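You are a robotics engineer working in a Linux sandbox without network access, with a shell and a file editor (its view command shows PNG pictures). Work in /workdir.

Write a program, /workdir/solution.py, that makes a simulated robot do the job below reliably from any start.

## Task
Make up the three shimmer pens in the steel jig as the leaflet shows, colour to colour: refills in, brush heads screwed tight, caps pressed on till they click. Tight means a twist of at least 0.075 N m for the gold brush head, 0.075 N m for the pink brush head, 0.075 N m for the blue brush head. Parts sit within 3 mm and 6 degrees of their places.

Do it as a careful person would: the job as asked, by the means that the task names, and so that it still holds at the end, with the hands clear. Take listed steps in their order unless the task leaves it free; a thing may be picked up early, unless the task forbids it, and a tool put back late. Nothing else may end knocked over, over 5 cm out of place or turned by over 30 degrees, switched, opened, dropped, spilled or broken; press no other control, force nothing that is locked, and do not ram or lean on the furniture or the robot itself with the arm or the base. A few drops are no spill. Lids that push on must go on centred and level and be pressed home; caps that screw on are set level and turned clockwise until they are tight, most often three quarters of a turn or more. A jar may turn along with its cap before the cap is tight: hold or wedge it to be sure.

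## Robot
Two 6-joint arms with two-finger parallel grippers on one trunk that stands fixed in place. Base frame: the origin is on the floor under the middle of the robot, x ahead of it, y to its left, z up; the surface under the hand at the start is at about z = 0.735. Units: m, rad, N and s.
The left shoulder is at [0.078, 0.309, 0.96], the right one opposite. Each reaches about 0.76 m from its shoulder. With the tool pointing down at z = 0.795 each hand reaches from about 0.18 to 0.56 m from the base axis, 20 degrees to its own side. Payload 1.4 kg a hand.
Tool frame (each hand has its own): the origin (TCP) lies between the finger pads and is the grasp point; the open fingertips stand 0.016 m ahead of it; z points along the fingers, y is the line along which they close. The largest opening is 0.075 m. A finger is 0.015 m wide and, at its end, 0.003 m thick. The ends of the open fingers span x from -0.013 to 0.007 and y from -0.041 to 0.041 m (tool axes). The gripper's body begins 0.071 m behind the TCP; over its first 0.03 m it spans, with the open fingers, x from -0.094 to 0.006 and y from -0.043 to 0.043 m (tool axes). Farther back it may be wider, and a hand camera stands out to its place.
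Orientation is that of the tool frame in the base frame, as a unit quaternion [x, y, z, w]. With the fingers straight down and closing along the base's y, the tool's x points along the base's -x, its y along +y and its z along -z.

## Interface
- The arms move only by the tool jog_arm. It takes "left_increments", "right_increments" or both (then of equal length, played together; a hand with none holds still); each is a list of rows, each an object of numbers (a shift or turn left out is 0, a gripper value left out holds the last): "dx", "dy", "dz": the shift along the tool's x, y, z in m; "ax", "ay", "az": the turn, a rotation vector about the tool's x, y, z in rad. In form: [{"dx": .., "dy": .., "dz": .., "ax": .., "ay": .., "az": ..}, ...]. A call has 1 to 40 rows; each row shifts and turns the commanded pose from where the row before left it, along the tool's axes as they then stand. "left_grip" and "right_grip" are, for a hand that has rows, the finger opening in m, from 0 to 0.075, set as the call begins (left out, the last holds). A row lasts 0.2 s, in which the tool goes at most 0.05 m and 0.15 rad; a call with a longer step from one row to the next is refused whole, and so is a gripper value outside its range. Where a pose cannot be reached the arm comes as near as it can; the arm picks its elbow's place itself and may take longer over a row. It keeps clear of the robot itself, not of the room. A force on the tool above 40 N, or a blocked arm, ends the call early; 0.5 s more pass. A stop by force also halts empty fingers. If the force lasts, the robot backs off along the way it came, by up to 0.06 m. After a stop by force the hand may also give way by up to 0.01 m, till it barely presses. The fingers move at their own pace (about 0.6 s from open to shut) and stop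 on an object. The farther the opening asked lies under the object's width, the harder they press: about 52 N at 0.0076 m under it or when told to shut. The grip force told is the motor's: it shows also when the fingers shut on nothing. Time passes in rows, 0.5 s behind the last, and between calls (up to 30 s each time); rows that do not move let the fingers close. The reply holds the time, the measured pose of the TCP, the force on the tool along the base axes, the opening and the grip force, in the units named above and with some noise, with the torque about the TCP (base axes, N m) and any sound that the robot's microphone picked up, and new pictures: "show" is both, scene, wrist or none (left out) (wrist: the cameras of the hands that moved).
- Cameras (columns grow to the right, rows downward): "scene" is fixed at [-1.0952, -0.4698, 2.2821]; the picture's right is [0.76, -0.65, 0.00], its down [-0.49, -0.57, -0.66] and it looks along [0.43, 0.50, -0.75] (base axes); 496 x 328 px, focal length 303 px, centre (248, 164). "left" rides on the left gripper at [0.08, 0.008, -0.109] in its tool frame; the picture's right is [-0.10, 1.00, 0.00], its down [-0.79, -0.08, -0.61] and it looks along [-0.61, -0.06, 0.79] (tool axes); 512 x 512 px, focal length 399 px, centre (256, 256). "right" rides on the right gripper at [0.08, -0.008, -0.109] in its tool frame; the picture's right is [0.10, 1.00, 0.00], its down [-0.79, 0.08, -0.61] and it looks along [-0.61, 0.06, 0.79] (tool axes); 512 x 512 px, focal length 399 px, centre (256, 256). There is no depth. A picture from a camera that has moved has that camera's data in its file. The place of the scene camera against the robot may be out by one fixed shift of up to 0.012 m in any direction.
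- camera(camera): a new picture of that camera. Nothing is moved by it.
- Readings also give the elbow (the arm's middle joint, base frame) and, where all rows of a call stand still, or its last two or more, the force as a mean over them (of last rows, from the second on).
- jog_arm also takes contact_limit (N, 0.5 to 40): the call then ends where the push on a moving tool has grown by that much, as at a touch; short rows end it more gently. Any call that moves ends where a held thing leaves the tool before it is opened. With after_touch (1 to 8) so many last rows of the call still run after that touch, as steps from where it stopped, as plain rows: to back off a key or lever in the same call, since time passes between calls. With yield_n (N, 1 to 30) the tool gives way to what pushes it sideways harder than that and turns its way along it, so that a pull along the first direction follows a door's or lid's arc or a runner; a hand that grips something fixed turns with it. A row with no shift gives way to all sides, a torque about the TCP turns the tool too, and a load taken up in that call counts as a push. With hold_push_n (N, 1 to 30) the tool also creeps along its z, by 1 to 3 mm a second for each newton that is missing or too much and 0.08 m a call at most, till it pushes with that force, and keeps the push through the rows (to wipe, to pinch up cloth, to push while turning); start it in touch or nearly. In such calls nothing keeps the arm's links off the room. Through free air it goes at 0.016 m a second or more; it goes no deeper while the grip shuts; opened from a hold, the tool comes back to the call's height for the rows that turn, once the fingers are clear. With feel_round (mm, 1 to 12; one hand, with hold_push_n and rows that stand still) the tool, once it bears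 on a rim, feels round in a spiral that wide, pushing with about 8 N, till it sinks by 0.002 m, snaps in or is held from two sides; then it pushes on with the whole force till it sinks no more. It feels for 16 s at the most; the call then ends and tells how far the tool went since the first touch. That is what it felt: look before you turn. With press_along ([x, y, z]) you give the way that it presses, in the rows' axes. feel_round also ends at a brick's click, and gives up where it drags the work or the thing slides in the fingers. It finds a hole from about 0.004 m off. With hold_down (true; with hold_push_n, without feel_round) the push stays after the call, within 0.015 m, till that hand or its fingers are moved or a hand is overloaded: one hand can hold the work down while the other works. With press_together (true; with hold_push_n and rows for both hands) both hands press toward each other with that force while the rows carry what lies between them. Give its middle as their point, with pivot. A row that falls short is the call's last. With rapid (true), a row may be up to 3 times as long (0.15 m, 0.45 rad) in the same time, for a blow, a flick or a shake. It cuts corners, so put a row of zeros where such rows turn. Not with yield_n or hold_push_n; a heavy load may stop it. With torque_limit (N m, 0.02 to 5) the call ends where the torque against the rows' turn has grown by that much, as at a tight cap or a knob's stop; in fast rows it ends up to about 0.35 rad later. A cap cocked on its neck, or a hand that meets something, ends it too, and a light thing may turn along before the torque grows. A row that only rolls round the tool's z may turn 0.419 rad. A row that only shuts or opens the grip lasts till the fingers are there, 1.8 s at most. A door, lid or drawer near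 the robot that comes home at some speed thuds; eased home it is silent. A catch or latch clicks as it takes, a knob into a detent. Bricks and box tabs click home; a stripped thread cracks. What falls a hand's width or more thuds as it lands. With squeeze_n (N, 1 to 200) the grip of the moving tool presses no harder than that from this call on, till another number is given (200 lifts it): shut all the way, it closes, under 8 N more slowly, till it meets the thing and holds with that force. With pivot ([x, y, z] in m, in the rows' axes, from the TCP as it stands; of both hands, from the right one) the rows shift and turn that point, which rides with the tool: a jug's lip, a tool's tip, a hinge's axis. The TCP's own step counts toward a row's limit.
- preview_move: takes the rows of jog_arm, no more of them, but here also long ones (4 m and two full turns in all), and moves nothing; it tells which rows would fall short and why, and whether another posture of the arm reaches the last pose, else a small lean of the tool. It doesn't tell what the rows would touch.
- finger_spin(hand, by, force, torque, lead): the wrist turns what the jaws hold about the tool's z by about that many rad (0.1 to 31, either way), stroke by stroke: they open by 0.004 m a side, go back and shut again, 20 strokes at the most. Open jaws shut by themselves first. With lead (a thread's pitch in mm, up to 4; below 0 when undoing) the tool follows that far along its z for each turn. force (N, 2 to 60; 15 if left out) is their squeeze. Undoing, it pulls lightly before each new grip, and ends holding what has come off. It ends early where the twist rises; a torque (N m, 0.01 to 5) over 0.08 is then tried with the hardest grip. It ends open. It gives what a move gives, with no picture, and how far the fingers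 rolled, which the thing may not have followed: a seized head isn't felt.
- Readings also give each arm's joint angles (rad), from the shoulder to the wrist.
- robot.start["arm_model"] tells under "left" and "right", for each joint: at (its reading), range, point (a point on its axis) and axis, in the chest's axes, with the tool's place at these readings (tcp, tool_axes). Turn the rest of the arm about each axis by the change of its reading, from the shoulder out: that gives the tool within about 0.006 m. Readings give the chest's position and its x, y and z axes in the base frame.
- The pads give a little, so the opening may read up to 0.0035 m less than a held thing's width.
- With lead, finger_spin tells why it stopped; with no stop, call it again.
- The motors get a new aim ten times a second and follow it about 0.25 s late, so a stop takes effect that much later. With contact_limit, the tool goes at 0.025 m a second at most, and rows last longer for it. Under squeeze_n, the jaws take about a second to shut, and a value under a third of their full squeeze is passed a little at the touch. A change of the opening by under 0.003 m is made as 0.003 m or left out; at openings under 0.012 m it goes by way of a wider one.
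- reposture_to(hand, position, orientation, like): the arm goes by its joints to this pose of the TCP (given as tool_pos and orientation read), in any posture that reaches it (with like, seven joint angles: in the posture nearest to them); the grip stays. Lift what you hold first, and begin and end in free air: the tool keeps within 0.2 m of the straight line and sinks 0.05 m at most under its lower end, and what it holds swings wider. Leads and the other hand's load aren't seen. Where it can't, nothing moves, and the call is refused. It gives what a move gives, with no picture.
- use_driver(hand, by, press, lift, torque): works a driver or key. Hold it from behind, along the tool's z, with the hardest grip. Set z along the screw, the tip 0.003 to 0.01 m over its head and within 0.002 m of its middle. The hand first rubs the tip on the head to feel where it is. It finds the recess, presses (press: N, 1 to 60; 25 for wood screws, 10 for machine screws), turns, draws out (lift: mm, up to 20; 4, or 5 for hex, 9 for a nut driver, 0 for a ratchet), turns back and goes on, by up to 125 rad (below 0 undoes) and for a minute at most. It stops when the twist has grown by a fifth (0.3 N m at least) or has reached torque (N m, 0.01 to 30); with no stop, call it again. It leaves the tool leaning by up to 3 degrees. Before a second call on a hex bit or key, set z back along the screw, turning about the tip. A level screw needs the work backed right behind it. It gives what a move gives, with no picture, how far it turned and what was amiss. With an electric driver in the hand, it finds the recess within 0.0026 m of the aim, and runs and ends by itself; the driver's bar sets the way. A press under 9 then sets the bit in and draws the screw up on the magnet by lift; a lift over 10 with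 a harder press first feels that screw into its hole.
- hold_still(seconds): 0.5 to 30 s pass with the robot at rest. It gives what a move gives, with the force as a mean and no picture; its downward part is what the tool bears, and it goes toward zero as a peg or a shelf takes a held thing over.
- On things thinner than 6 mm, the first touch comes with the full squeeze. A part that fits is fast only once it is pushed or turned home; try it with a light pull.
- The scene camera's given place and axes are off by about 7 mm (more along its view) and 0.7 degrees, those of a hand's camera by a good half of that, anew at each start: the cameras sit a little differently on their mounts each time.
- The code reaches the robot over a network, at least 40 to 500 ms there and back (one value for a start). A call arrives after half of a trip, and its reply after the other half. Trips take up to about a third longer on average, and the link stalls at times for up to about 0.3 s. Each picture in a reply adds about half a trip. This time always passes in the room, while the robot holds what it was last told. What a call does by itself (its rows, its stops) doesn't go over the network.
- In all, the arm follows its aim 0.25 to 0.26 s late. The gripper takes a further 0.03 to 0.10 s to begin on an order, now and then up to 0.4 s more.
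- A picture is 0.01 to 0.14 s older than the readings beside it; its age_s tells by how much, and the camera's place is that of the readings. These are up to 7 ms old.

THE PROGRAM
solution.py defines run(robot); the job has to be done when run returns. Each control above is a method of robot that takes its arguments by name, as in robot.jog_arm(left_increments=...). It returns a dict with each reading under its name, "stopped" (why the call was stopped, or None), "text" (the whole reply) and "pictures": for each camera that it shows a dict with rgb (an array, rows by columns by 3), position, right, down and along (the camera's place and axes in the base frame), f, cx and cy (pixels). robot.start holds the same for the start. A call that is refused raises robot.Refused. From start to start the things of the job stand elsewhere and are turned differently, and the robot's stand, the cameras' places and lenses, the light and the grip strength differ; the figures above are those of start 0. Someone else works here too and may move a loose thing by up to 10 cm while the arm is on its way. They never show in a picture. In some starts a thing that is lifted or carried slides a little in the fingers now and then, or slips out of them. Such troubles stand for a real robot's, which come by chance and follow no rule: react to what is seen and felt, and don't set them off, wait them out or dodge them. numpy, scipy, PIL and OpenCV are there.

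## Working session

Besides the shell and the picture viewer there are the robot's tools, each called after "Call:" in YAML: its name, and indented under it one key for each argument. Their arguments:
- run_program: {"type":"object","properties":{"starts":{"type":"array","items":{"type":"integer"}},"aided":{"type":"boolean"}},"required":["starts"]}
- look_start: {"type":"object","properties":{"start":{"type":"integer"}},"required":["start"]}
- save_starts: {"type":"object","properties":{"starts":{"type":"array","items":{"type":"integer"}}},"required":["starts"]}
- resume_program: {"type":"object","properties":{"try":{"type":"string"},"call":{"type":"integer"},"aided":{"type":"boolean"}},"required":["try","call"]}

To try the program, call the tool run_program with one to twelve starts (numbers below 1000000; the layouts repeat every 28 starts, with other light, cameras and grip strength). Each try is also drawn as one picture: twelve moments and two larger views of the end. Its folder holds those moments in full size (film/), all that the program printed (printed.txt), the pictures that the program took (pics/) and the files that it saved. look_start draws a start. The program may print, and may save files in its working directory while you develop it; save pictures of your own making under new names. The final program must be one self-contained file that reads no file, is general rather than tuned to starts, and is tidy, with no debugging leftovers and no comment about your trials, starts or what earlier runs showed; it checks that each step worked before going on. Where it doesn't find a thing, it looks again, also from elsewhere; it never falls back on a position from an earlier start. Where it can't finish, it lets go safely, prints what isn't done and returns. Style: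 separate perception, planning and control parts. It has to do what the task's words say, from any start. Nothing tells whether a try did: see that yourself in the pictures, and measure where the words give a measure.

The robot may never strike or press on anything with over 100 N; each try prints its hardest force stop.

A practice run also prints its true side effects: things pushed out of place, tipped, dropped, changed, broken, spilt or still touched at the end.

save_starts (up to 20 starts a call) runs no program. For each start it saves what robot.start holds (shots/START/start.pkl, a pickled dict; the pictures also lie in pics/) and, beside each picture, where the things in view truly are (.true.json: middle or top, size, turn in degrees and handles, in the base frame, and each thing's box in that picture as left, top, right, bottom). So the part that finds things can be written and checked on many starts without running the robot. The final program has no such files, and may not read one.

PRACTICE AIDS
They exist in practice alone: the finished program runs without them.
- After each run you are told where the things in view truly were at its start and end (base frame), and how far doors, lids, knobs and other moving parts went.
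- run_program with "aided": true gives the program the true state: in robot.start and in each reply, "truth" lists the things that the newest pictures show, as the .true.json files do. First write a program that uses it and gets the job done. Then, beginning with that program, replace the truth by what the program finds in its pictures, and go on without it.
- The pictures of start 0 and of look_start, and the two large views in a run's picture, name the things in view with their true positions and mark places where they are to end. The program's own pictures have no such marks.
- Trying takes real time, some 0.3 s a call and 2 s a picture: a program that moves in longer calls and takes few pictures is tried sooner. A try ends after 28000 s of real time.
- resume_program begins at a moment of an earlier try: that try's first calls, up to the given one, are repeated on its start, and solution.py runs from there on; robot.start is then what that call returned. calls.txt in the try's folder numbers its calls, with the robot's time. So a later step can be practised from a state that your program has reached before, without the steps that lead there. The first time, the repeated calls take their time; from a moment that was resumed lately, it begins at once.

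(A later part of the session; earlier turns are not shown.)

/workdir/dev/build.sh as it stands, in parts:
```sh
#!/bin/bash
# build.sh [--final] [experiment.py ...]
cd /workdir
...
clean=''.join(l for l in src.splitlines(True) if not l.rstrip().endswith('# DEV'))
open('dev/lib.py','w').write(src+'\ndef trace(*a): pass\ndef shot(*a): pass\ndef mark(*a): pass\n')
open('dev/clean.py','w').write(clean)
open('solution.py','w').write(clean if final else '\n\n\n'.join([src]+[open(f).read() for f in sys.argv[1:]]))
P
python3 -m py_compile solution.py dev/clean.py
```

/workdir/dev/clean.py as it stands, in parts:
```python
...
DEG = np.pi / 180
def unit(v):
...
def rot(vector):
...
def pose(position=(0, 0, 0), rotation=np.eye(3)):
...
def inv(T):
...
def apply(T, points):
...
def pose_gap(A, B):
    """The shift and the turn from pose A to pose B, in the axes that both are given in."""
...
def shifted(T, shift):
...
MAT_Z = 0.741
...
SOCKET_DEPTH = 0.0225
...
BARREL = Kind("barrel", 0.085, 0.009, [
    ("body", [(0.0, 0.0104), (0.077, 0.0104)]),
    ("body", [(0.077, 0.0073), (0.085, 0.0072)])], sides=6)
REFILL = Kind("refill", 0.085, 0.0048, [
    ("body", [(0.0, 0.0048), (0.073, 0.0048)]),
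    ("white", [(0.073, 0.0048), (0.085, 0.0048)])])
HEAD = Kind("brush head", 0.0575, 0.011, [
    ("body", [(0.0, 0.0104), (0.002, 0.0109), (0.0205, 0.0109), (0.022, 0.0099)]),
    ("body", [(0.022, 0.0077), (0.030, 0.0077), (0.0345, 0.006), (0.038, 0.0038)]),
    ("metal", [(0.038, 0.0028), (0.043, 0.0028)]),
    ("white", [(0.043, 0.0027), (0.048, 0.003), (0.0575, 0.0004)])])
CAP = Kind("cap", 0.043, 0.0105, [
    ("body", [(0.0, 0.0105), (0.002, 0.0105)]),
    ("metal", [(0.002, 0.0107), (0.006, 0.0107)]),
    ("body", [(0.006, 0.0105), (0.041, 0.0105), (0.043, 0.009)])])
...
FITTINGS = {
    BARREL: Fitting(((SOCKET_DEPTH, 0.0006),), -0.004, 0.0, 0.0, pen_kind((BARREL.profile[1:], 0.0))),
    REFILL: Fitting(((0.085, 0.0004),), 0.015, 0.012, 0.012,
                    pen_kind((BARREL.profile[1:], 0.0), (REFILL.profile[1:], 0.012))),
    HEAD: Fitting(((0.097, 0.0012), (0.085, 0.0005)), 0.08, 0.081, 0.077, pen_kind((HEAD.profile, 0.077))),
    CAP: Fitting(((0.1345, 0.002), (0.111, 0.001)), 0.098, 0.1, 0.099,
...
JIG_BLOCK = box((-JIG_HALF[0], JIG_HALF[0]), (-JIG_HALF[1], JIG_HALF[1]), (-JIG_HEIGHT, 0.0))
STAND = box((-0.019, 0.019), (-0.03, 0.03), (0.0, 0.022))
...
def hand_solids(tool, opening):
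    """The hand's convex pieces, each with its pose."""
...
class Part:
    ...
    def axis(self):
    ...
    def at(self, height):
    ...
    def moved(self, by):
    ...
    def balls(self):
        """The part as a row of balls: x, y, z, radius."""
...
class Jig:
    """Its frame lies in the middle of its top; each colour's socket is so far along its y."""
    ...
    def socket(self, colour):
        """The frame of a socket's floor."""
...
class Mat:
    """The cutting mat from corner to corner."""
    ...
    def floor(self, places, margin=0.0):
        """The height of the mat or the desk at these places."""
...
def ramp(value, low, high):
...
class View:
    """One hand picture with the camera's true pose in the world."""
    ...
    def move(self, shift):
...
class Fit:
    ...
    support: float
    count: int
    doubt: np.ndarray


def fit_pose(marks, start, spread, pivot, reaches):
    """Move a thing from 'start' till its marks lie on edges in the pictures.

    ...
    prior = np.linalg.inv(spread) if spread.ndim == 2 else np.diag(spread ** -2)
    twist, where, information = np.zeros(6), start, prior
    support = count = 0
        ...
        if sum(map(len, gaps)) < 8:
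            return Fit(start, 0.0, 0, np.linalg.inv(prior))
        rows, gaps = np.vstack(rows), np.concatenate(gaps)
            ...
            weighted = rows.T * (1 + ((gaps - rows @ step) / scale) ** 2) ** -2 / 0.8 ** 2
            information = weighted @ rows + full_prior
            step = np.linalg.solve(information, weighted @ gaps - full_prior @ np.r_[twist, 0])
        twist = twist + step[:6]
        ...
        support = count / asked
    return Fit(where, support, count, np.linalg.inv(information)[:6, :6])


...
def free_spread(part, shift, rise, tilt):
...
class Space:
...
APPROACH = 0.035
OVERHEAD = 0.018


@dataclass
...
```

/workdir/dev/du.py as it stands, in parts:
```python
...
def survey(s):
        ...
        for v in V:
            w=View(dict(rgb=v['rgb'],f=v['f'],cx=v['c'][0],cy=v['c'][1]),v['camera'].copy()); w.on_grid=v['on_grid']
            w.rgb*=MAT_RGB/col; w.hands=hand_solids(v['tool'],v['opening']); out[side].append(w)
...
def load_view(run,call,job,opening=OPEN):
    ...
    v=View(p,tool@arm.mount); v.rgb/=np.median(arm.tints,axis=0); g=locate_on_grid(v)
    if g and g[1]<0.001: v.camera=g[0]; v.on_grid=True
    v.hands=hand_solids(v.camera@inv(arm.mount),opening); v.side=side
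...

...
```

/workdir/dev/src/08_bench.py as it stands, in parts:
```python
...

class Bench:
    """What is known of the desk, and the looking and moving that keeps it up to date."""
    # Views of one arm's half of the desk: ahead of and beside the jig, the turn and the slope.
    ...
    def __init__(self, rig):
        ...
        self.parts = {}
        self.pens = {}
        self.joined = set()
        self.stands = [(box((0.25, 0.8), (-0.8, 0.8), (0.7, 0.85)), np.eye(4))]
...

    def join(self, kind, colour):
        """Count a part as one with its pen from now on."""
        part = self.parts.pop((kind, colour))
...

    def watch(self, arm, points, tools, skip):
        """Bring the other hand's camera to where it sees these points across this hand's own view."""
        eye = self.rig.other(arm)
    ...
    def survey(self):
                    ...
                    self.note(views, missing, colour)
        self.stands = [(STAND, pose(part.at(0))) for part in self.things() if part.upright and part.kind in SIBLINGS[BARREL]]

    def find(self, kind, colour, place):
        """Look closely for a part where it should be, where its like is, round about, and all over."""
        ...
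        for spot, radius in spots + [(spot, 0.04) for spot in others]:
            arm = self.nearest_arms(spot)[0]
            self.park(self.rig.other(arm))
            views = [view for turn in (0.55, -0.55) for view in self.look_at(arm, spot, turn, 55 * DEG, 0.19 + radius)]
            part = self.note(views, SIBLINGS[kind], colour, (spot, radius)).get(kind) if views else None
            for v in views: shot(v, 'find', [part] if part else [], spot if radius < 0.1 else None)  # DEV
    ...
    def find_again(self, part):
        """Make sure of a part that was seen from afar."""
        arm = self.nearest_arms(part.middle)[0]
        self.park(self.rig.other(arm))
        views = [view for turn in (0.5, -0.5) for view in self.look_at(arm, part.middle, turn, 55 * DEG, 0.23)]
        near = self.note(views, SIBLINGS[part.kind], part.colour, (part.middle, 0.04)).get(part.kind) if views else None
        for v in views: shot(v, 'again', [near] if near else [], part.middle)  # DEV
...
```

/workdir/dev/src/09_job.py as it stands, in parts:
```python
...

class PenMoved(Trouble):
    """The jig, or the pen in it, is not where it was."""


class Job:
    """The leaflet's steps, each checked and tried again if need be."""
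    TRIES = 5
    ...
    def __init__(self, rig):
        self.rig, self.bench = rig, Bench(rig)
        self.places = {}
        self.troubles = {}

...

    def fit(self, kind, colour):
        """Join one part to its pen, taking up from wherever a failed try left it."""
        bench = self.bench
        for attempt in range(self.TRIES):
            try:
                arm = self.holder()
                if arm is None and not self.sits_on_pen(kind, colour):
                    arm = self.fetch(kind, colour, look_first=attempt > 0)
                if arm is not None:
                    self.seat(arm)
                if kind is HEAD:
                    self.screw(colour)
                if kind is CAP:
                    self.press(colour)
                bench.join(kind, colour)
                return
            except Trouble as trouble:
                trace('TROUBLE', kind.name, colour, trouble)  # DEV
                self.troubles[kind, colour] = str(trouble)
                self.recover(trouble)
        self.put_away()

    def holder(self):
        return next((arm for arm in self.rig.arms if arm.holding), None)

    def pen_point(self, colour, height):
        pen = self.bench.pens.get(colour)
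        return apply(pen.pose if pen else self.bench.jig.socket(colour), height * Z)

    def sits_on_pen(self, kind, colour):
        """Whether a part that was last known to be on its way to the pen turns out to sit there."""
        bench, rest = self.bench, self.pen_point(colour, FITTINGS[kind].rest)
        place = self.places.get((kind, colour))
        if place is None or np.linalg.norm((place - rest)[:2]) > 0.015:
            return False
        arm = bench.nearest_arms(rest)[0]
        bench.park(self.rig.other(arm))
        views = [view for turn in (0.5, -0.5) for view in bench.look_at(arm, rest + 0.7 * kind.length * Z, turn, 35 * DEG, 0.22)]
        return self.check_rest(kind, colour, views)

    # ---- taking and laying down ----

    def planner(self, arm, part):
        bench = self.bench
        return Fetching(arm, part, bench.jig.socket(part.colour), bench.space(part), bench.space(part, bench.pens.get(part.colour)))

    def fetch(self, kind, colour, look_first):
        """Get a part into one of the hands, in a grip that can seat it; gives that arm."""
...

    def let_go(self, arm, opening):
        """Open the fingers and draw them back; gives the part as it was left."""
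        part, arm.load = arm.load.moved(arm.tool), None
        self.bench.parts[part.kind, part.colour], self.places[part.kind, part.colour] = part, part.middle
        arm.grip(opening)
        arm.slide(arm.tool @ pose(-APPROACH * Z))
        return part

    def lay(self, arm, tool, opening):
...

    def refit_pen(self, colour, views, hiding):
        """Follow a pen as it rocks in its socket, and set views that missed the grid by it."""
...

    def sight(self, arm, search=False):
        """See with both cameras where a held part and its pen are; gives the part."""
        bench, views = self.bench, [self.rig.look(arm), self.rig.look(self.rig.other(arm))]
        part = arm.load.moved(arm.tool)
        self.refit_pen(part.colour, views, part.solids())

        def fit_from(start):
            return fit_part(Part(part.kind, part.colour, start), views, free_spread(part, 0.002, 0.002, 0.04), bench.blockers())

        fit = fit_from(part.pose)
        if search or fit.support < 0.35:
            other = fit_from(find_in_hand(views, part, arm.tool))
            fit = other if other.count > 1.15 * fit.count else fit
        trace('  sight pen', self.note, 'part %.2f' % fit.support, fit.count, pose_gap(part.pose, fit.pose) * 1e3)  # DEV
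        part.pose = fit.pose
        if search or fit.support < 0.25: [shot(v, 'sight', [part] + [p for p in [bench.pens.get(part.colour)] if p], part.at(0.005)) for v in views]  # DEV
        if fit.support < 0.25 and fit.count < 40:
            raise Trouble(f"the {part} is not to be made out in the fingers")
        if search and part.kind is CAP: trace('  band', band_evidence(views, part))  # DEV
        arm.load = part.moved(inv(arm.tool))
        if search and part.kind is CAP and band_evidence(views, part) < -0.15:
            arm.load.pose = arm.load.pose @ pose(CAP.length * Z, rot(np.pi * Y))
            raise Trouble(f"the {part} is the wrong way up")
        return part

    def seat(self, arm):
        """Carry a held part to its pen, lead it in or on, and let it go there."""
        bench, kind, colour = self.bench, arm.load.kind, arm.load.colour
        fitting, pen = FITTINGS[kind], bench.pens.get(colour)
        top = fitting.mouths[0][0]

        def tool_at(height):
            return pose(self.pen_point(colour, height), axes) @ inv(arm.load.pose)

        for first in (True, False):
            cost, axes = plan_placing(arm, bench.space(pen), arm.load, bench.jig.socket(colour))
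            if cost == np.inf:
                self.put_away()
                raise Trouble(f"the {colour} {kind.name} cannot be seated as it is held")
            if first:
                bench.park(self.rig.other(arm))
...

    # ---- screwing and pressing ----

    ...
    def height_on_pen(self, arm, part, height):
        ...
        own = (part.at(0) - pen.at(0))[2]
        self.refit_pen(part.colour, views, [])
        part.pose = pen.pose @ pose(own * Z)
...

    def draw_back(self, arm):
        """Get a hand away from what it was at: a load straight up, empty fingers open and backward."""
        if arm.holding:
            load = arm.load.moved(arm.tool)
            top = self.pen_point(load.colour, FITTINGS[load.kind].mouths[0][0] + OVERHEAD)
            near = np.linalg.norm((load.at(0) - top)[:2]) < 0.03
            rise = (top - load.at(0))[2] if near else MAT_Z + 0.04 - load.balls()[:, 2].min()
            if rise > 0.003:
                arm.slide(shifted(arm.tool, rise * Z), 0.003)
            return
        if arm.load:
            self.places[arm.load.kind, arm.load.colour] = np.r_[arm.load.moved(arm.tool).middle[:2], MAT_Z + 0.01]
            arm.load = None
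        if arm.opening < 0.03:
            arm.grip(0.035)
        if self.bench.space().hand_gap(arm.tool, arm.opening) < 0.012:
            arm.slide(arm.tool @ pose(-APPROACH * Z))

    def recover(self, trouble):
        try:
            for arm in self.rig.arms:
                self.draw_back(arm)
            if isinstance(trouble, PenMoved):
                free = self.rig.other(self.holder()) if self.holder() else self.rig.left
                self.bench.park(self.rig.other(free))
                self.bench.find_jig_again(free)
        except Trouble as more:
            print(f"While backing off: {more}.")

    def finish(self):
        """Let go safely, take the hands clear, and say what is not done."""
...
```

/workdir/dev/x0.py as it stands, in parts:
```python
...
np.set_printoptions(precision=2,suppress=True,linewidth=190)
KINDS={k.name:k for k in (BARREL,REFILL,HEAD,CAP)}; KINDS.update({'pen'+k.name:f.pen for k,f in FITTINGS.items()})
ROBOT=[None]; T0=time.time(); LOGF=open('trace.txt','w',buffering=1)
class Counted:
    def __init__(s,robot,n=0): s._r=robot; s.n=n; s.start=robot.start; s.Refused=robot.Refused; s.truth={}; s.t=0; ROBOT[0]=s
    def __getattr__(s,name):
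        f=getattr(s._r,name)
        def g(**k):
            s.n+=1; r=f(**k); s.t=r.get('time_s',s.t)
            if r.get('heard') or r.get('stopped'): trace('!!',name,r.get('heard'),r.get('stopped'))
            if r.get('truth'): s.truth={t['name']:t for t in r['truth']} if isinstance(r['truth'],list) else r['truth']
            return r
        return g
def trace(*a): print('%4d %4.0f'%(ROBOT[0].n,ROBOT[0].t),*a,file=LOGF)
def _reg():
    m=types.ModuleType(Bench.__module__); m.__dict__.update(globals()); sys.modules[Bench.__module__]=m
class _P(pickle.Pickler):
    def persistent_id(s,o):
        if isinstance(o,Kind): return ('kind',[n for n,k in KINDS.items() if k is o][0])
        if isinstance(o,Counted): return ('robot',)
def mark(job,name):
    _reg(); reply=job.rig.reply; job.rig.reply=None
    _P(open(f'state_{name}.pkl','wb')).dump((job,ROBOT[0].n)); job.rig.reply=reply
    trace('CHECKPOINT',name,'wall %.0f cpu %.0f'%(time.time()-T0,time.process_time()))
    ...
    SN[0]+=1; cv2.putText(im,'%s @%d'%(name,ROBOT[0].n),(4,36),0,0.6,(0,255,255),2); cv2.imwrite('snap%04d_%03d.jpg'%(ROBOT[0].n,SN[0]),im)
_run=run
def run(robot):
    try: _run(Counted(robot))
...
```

```bash
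cd /workdir/dev && python3 - <<'P'
from ed import *
between('09','    def fit(self, kind, colour):','    def let_go(','''    def fit(self, kind, colour):
        """Join one part to its pen, taking up from wherever a failed try left it."""
        for attempt in range(self.TRIES):
            try:
                arm = self.holder() or self.fetch(kind, colour, in_doubt=attempt > 0)
                if arm is not None:
                    self.seat(arm)
                if kind is HEAD:
                    self.screw(colour)
                if kind is CAP:
                    self.press(colour)
                self.bench.join(kind, colour)
                return
            except Trouble as trouble:
                trace('TROUBLE', kind.name, colour, trouble)  # DEV
                self.troubles[kind, colour] = str(trouble)
                self.recover(trouble, (kind, colour))
        self.put_away()

    def holder(self):
        return next((arm for arm in self.rig.arms if arm.holding), None)

    # ---- taking and laying down ----

    def locate(self, kind, colour, in_doubt):
        """Where a part is now: on its pen, or wherever else it has got to."""
        bench = self.bench
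        part = bench.parts.get((kind, colour))
        place = part.middle if part else bench.last_seen.get((kind, colour))
        if place is not None and bench.near_pen(colour, place):
            rest = bench.pen_point(colour, FITTINGS[kind].rest + 0.7 * kind.length)
            found = bench.see_on_pen(kind, colour, bench.look_closely(rest, 35 * DEG, 0.22))
            return found or bench.find(kind, colour, np.r_[place[:2], MAT_Z])
        return part if part and part.upright and not in_doubt else bench.find(kind, colour, place)

    def planner(self, arm, part, spare=ROOMY, give=0.003):
        bench = self.bench
        pen_space = bench.space(part, bench.pens.get(part.colour))
        space = pen_space if part.upright and bench.near_pen(part.colour, part.middle) else bench.space(part, give=give)
        return Fetching(arm, part, bench.jig.socket(part.colour), space, pen_space, spare)

    def fetch(self, kind, colour, in_doubt):
        """Get a part into one of the hands, in a grip that can seat it.

        Gives that arm, or None if the part turns out to sit on its pen already.
        """
        for _ in range(4):
            part = self.locate(kind, colour, in_doubt)
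            if self.bench.sits(part):
                return None
            arm, target, hold, laying = self.plan_fetch(part)
            trace('direct' if laying is None else 'relay', target, arm.side, target.middle * 1e3, target.axis, 'cost %.2f lean %.0f open %.3f' % (hold.cost, hold.lean / DEG, hold.opening), '' if laying is None else hold.load.moved(laying).middle * 1e3)  # DEV
            self.take(arm, target, hold)
            if laying is None:
                return arm
            self.lay(arm, laying, hold.opening)
            in_doubt = True
        raise Trouble(f"the {colour} {kind.name} will not lie so that it can be taken")

    def plan_fetch(self, part):
        """The arm, the part to take first, the hold, and the tool pose to lay it down if it has to be.

        A part that is hemmed in is taken with fingers barely open, or has a neighbour moved away.
        """
        bench = self.bench
        beside = [other for other in bench.parts.values()
                  if other is not part and not other.upright and np.linalg.norm(other.middle - part.middle) < 0.08]
        beside.sort(key=lambda other: np.linalg.norm(other.middle - part.middle))
        for target, spare, give in ([(part, ROOMY, 0.003), (part, TIGHT, 0.003)] + [(other, TIGHT, 0.003) for other in beside]
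                                    + [(target, TIGHT, 0.009) for target in [part] + beside]):
            planners = [self.planner(arm, target, spare, give) for arm in bench.nearest_arms(target.middle)]
            for planner in planners if target is part else []:
                hold = planner.direct(part)[1]
                if hold:
                    return planner.arm, part, hold, None
            for planner in planners:
                plan = planner.relay()
                if plan:
                    return planner.arm, target, *plan
        raise Trouble(f"no hand can take the {part} where it is")

    def take(self, arm, part, hold):
        bench = self.bench
        bench.park(self.rig.other(arm))
        bench.travel(arm, reach(arm, hold.tool @ pose(-APPROACH * Z), 0.0), hold.opening)
        views = [self.rig.look(arm)]
        case('take', views, part, bench)  # DEV
        fit = fit_part(part, views, resting_spread(part, 0.003, 0.05), bench.blockers(part), (12, 7, 4, 2.5, 2))
        seen = Part(part.kind, part.colour, fit.pose)
        trace(' pre', views[0].on_grid, 'support %.2f presence %.2f' % (fit.support, presence(views, seen)), pose_gap(part.pose, fit.pose) * 1e3)  # DEV
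        shot(views[0], 'pre', [seen], part.middle)  # DEV
        if fit.support + presence(views, seen) < 0.65 or np.linalg.norm(seen.middle - part.middle) > 0.008:
            bench.forget(part)
            raise Trouble(f"the {part} is no longer where it was")
        tool = pose(apply(fit.pose @ inv(part.pose), hold.tool[:3, 3]), hold.tool[:3, :3])
        arm.slide(shifted(tool, 0.002 * Z), 0.005)
        arm.settle(tool)
        trace(' settled', pose_gap(arm.tool, tool) * 1e3)  # DEV
        arm.grip(0.0)
        trace(' width', arm.opening)  # DEV
        bench.forget(part)
        if not 1.4 * part.kind.radius < arm.opening < hold.opening - 0.004:
            arm.grip(hold.opening)
            raise Trouble(f"the fingers missed the {part}")
        arm.load = Part(part.kind, part.colour, hold.load.pose)
        self.lift(arm, hold.lift)

    def lift(self, arm, rise):
        """Raise a load so far, or clear of its pen if it is there."""
        load = arm.load.moved(arm.tool)
        if load.upright and self.bench.near_pen(load.colour, load.at(0)):
            rise = (self.bench.pen_point(load.colour, FITTINGS[load.kind].mouths[0][0] + OVERHEAD) - load.at(0))[2]
        if rise > 0.003:
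            arm.slide(shifted(arm.tool, rise * Z), 0.004)

''')
edit('09',
("""        self.bench.parts[part.kind, part.colour], self.places[part.kind, part.colour] = part, part.middle
""","""        self.bench.parts[part.kind, part.colour] = part
"""),
('''        """Open the fingers and draw them back; gives the part as it was left."""''','''        """Open the fingers and draw them back."""'''),
("""        arm.slide(arm.tool @ pose(-APPROACH * Z))
        return part
""","""        arm.slide(arm.tool @ pose(-APPROACH * Z))
"""),
("        self.places = {}\n",""),
('''class PenMoved(Trouble):
    """The jig, or the pen in it, is not where it was."""


''',''))
between('09','    def refit_pen(','    # ---- screwing and pressing ----','''    def sight(self, arm, search=False):
        """See with both cameras where a held part and its pen are; gives the part."""
        bench, views = self.bench, [self.rig.look(arm), self.rig.look(self.rig.other(arm))]
        part = arm.load.moved(arm.tool)
        case('search' if search else 'sight', views, part, bench)  # DEV
        bench.follow_pen(part.colour, views, part.solids())
        spread, blockers = free_spread(part, 0.002, 0.002, 0.04), bench.blockers()
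        fit = fit_part(part, views, spread, blockers)
        if search or fit.support < 0.35:
            slid = best_spin(find_in_hand(views, part, arm.tool), views, blockers)
            fit = fit.unless(fit_part(slid, views, spread, blockers))
        trace('  sight pen', bench.note_, 'part %.2f' % fit.support, fit.count, pose_gap(part.pose, fit.pose) * 1e3)  # DEV
        part.pose = fit.pose
        if search or fit.support < 0.25: [shot(v, 'sight', [part] + [p for p in [bench.pens.get(part.colour)] if p], part.at(0.005)) for v in views]  # DEV
        if fit.support < 0.25 and fit.count < 40:
            raise Trouble(f"the {part} is not to be made out in the fingers")
        if search and part.kind is CAP: trace('  band', band_evidence(views, part))  # DEV
        arm.load = part.moved(inv(arm.tool))
        if search and part.kind is CAP and band_evidence(views, part) < -0.15:
            arm.load.pose = arm.load.pose @ pose(CAP.length * Z, rot(np.pi * Y))
            raise Trouble(f"the {part} is the wrong way up")
        return part

    def tool_at(self, arm, axes, height):
        """The tool pose that has its load so high over the socket's floor."""
        return pose(self.bench.pen_point(arm.load.colour, height), axes) @ inv(arm.load.pose)

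    def load_height(self, arm):
        return (arm.load.moved(arm.tool).at(0) - self.bench.pen_point(arm.load.colour, 0.0))[2]

    def present(self, arm):
        """Carry a held part over its pen, with the other camera watching; gives the axes to seat it in."""
        bench, load = self.bench, arm.load
        fitting, pen = FITTINGS[load.kind], bench.pens.get(load.colour)
        top = fitting.mouths[0][0]
        for attempt in range(3):
            cost, axes = plan_placing(arm, bench.space(pen), arm.load, bench.jig.socket(load.colour))
            if cost == np.inf:
                self.put_away()
                raise Trouble(f"the {load} cannot be seated as it is held")
            over = self.tool_at(arm, axes, top + OVERHEAD)
            if attempt and np.linalg.norm(pose_gap(arm.tool, over)[3:]) < 0.2:
                break
            bench.park(self.rig.other(arm))
            bench.travel(arm, reach(arm, over, 0.0))
            bench.watch(arm, [bench.pen_point(load.colour, max(top + rise, SOCKET_DEPTH + 0.002)) for rise in (-0.03, 0.0, 0.02)],
                        [self.tool_at(arm, axes, top), self.tool_at(arm, axes, fitting.rest) @ pose(-0.02 * Z)], pen)
            self.sight(arm, search=True)
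        return axes

    def seat(self, arm):
        """Lead a held part into its socket or onto its pen, and let it go there."""
        bench, load, fitting = self.bench, arm.load, FITTINGS[arm.load.kind]
        axes = self.present(arm)
        for mouth, tolerance in fitting.mouths:
            self.enter(arm, axes, mouth, tolerance)
        for _ in range(4):
            trace('  lowered, over release by %.1f' % ((self.load_height(arm) - fitting.release) * 1e3))  # DEV
            if self.load_height(arm) < fitting.release:
                break
            arm.slide(self.tool_at(arm, axes, fitting.release - 0.008), 0.002)
        else:
            raise Trouble(f"the {load} will not go down")
        self.let_go(arm, STYLES[load.kind].opening)
        part = bench.see_on_pen(load.kind, load.colour, [self.rig.look(arm), self.rig.look(self.rig.other(arm))])
        if part is None or not bench.sits(part):
            raise Trouble(f"the {load} does not sit in its place")

    def line_up(self, arm, axes, mouth, tolerance, aside):
        """Bring a held part just over a mouth, so that a dip will take it in."""
        def goal(height):
            point = self.bench.pen_point(arm.load.colour, mouth) + aside
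            return pose(point - arm.dipping(arm.load.at(0), np.clip(height, 0.002, 0.0045)), axes)

        hover = goal(0.0035) @ inv(arm.load.pose)
        arm.slide(hover, 0.002)
        arm.settle(hover, arm.load.at(0), max(tolerance, 0.0008))
        for _ in range(12):
            part = self.sight(arm)
            wanted = goal(self.load_height(arm) - mouth)
            gap = pose_gap(part.pose, wanted)
            gap[3:] *= ramp(np.abs(gap[3:]), 0.015, 0.05)
            trace('   gap', gap * 1e3, 'height %.1f' % ((self.load_height(arm) - mouth) * 1e3))  # DEV
            if np.linalg.norm(gap[:2]) < tolerance and abs(gap[2]) < 0.0015 and np.abs(gap[3:]).max() < 0.07:
                return
            if np.linalg.norm(gap[:3]) > 0.0025:
                arm.settle(wanted @ inv(arm.load.pose), arm.load.at(0), 0.0008)
            else:
                arm.nudge(gap, arm.load.at(0), 0.8 * tolerance)

    def enter(self, arm, axes, mouth, tolerance):
        """Dip a held part into or over a mouth, trying a little to each side if it bears on the rim."""
        ahead = unit(arm.tool[:3, 2] * (1, 1, 0))
        for forward, left in ((0, 0), (0, 0), (1, 0), (-1, 0), (0, 1), (0, -1)):
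            self.line_up(arm, axes, mouth, tolerance, 0.0007 * (forward * ahead + left * np.cross(Z, ahead)))
            for more in (0.0, 0.001, 0.004):
                height = self.load_height(arm) - mouth
                if height > -0.003:
                    arm.dip(arm.load.at(0), height + 0.004 + more)
            miss = self.sight(arm).at(0) - self.bench.pen_point(arm.load.colour, mouth)
            trace('   dipped', miss * 1e3)  # DEV
            if miss[2] < -0.0025 and np.linalg.norm(miss[:2]) < tolerance + 0.003:
                return
            trace('   MISSED')  # DEV
            arm.slide(shifted(arm.tool, (0.004 - min(miss[2], 0)) * Z), 0.002)
        raise Trouble(f"the {arm.load} does not find its way in")

''')
s=open('src/09_job.py').read()
s=s.replace("self.refit_pen(part.colour, views, [])","bench.follow_pen(part.colour, views, [])").replace("self.note,","bench.note_,").replace("self.pen_point(","self.bench.pen_point(")
open('src/09_job.py','w').write(s)
between('09','    def draw_back(','    def finish(','''    def draw_back(self, arm):
        """Get a hand away from what it was at: a load straight up, empty fingers open and backward."""
        if arm.holding:
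            self.lift(arm, MAT_Z + 0.04 - arm.load.moved(arm.tool).balls()[:, 2].min())
            return
        if arm.load:
            self.bench.forget(arm.load.moved(arm.tool))
            arm.load = None
        if arm.opening < 0.03:
            arm.grip(0.035)
        if self.bench.space().hand_gap(arm.tool, arm.opening) < 0.012:
            arm.slide(arm.tool @ pose(-APPROACH * Z))

    def recover(self, trouble, wanted):
        try:
            for arm in self.rig.arms:
                self.draw_back(arm)
            holder = self.holder()
            if isinstance(trouble, PenMoved):
                free = self.rig.other(holder) if holder else self.rig.left
                self.bench.park(self.rig.other(free))
                self.bench.find_jig_again(free)
            if holder and (holder.load.kind, holder.load.colour) != wanted:
                self.put_away()
        except Trouble as more:
            print(f"While backing off: {more}.")

''')
edit('04',
("""    count: int
    doubt: np.ndarray
""",'''    count: int

    def unless(self, other):
        """This fit, unless another is clearly better."""
        return other if other.count > 1.15 * self.count else self
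'''),
("return Fit(start, 0.0, 0, np.linalg.inv(prior))","return Fit(start, 0.0, 0)"),
("return Fit(where, support, count, np.linalg.inv(information)[:6, :6])","return Fit(where, support, count)"),
("twist, where, information = np.zeros(6), start, prior","twist, where = np.zeros(6), start"),
("""            information = weighted @ rows + full_prior
            step = np.linalg.solve(information, weighted @ gaps""","""            step = np.linalg.solve(weighted @ rows + full_prior, weighted @ gaps"""))
edit('05',("OVERHEAD = 0.018\n","OVERHEAD = 0.018\nROOMY, TIGHT = 0.018, 0.009\n"))
edit('08',
("""class Bench:
""",'''class PenMoved(Trouble):
    """The jig, or the pen in it, is not where it was."""


class Bench:
'''),
("        self.pens = {}\n","        self.last_seen = {}\n        self.pens = {}\n"),
("""    def join(self, kind, colour):
""",'''    def pen_point(self, colour, height):
        """The point so high over a socket's floor, along the pen if there is one."""
        pen = self.pens.get(colour)
        return apply(pen.pose if pen else self.jig.socket(colour), height * Z)

    def near_pen(self, colour, place):
        return np.linalg.norm((place - self.pen_point(colour, 0.05))[:2]) < 0.025

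    def sits(self, part):
        """Whether a part is on its pen or in its socket, as far down as it goes by its own weight."""
        fitting = FITTINGS[part.kind]
        miss = part.at(0) - self.pen_point(part.colour, fitting.rest)
        return (part.axis[2] > np.cos(7 * DEG) and np.linalg.norm(miss[:2]) < 0.003
                and fitting.home - fitting.rest - 0.003 < miss[2] < 0.0028)

    def forget(self, part):
        """Keep no more of a part than where to begin looking for it."""
        self.parts.pop((part.kind, part.colour), None)
        self.last_seen[part.kind, part.colour] = part.middle

    def join(self, kind, colour):
'''),
("""    def watch(self, arm, points, tools, skip):
""",'''    def look_closely(self, point, slope, distance):
        """Two views of a point from well apart, by the nearer arm."""
        arm = self.nearest_arms(point)[0]
        self.park(self.rig.other(arm))
        return [view for turn in (0.55, -0.55) for view in self.look_at(arm, point, turn, slope, distance)]

    def watch(self, arm, points, tools, skip):
'''),
("""            arm = self.nearest_arms(spot)[0]
            self.park(self.rig.other(arm))
            views = [view for turn in (0.55, -0.55) for view in self.look_at(arm, spot, turn, 55 * DEG, 0.19 + radius)]
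""","""            views = self.look_closely(spot, 55 * DEG, 0.19 + radius)
            case('find', views, Part(kind, colour, pose(spot)), self)  # DEV
"""),
("""        arm = self.nearest_arms(part.middle)[0]
        self.park(self.rig.other(arm))
        views = [view for turn in (0.5, -0.5) for view in self.look_at(arm, part.middle, turn, 55 * DEG, 0.23)]
""","""        views = self.look_closely(part.middle, 55 * DEG, 0.23)
"""),
("""        self.stands = [(STAND, pose(part.at(0))) for part in self.things() if part.upright and part.kind in SIBLINGS[BARREL]]
""","""        self.stands = [(STAND, pose(part.at(0))) for part in self.things() if part.upright and part.kind in SIBLINGS[BARREL]]
        case('survey', halves[0] + halves[1], None, self)  # DEV
"""))
open('src/08_bench.py','a').write('''
    # ---- looking at the pens ----

    def follow_pen(self, colour, views, hiding):
        """Follow a pen as it rocks in its socket, and shift each view till it has the pen's top in its place."""
        pen = self.pens.get(colour)
        hiding = [solid for solid in self.blockers(pen) + hiding if pen or solid[0] is not JIG_BLOCK]
        top = pen.kind.length * Z if pen else self.jig.sockets[colour] * Y

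        def fit_in(some, shift, tilt, height):
            if pen is None:
                return fit_jig(self.jig, some, [shift, shift, shift / 3, 0.001, 0.001, tilt / 10], hiding)
            return fit_part(pen, some, free_spread(pen, shift, shift / 2, tilt), hiding, (9, 5, 2.5, 2), pen.at(height))

        sure = [view for view in views if view.doubt < 0.0004]
        fit = fit_in(sure, 0.0006, 0.025, 0.01)
        self.note_ = ['%.2f' % fit.support]  # DEV
        if fit.support > 0.35:
            (pen or self.jig).pose = fit.pose
        fits = [fit_in([view], 0.001 if view in sure else 0.003, 0.015, top[2]) for view in views]
        for view, fit in zip(views, fits):
            self.note_.append('%.2f/%d d%.2f' % (fit.support, fit.count, view.doubt * 1e3) + str(apply((pen or self.jig).pose, top) * 1e3 - apply(fit.pose, top) * 1e3))  # DEV
            if fit.support > 0.3:
                view.move(apply((pen or self.jig).pose, top) - apply(fit.pose, top))
        if not any(fit.support > 0.3 for fit in fits):
            for v in views: shot(v, 'pen?', [pen] if pen else [], self.pen_point(colour, 0.05))  # DEV
            raise PenMoved(f"the place of the {colour} pen is not as it was")

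    def see_on_pen(self, kind, colour, views):
        """A part as the views show it on its pen or in its socket, seated or not; or None."""
        base = self.pens[colour].pose if colour in self.pens else self.jig.socket(colour)
        part = Part(kind, colour, base @ pose(FITTINGS[kind].rest * Z))
        self.forget(part)
        if not views:
            return None
        case('rest', views, part, self)  # DEV
        self.follow_pen(colour, views, part.solids() if kind is not REFILL else [])
        part.pose = shifted(part.pose, self.pen_point(colour, FITTINGS[kind].rest) - part.at(0))
        blockers, reaches = self.blockers(), (9, 5, 2.5, 2)
        fit = fit_part(part, views, free_spread(part, 0.0006, 0.003, 0.02), blockers, reaches)
        if fit.support < 0.5:
            perched = find_perched(views, part)
            other = fit_part(perched, views, free_spread(perched, 0.002, 0.003, 0.06), blockers, reaches)
            trace(' perched %.2f' % other.support, other.count, 'plain %.2f' % fit.support, fit.count)  # DEV
            fit = fit.unless(other) if other.support > fit.support else fit
        part.pose = fit.pose
        trace(' rest', self.note_, '%.2f' % fit.support, fit.count, (part.at(0) - self.pen_point(colour, FITTINGS[kind].rest)) * 1e3, part.axis)  # DEV
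        for v in views: shot(v, 'rest', [part], part.at(0.7 * kind.length))  # DEV
        if fit.support < 0.28 or fit.count < 12:
            return None
        self.parts[kind, colour] = part
        return part
''')
s=open('x0.py').read()
s=s.replace("_run=run\n",'''CASES=open('cases.pkl','wb')
def logview(view,arm):
    view.meta=dict(call=ROBOT[0].n,side=arm.side,tint=np.median(arm.tints,axis=0) if arm.tints else np.ones(3),hands=[(a.tool,a.opening) for a in arm.rig.arms],camera0=view.camera.copy(),q=arm.q.copy(),mount=arm.mount)
def _pt(p): return p and ([n for n,k in KINDS.items() if k is p.kind][0],p.colour,p.pose.copy())
def case(tag,views,part,bench):
    pickle.dump(dict(tag=tag,call=ROBOT[0].n,views=[dict(v.meta,camera=v.camera.copy(),doubt=v.doubt) for v in views],part=_pt(part),parts=[_pt(p) for p in bench.parts.values()],pens=[_pt(p) for p in bench.pens.values()],
        jig=(bench.jig.pose.copy(),bench.jig.sockets),stands=[w for _,w in bench.stands],mat=(bench.mat.low,bench.mat.high),joined=[(k.name,c) for k,c in bench.joined]),CASES); CASES.flush()
_run=run
''')
open('x0.py','w').write(s)
s=open('build.sh').read().replace("def mark(*a): pass\\n","def mark(*a): pass\\ndef case(*a): pass\\ndef logview(*a): pass\\n"); open('build.sh','w').write(s)
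s=open('du.py').read().replace("v.camera=g[0]; v.on_grid=True","v.camera=g[0]; v.doubt=g[1]").replace("w.on_grid=v['on_grid']","w.doubt=0.0002 if v['on_grid'] else np.inf")
s+='''
KINDS={k.name:k for k in (BARREL,REFILL,HEAD,CAP)}; KINDS.update({'pen'+k.name:f.pen for k,f in FITTINGS.items()})
def cases(run,tags=None):
    f=open(run+'/cases.pkl','rb'); out=[]
    while True:
        try: c=pickle.load(f)
        except Exception: return out
        c['run']=run
        if tags is None or c['tag'] in tags: out.append(c)
def unpack(c):
    """views, part, bench"""
    pt=lambda t: t and Part(KINDS[t[0]],t[1],t[2].copy())
    views=[]
    for m in c['views']:
        v=View(loadpic(picfile(c['run'],m['call'])),m['camera'].copy()); v.rgb/=m['tint']; v.doubt=m['doubt']; v.side=m['side']; v.meta=m
        sh=(m['camera']-m['camera0'])[:3,3]; v.hands=[s for t,o in m['hands'] for s in hand_solids(shifted(t,sh),o)]; views.append(v)
    b=Bench(None); b.mat=Mat(*c['mat']); b.jig=Jig(c['jig'][0].copy(),c['jig'][1]); b.stands=[(STAND,w) for w in c['stands']]
    b.parts={(p.kind,p.colour):p for p in map(pt,c['parts'])}; b.pens={p.colour:p for p in map(pt,c['pens'])}; b.joined={(KINDS[k],h) for k,h in c['joined']}
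    part=pt(c['part'])
    if c['tag']=='take': part=b.parts[part.kind,part.colour]
    return views,part,b
'''
open('du.py','w').write(s)
P
cd /workdir && dev/build.sh dev/x0.py && python3 -m pyflakes dev/clean.py 2>&1 | head; grep -n "places\b" dev/src/09_job.py
```

```text
python3.13: No module named pyflakes
```

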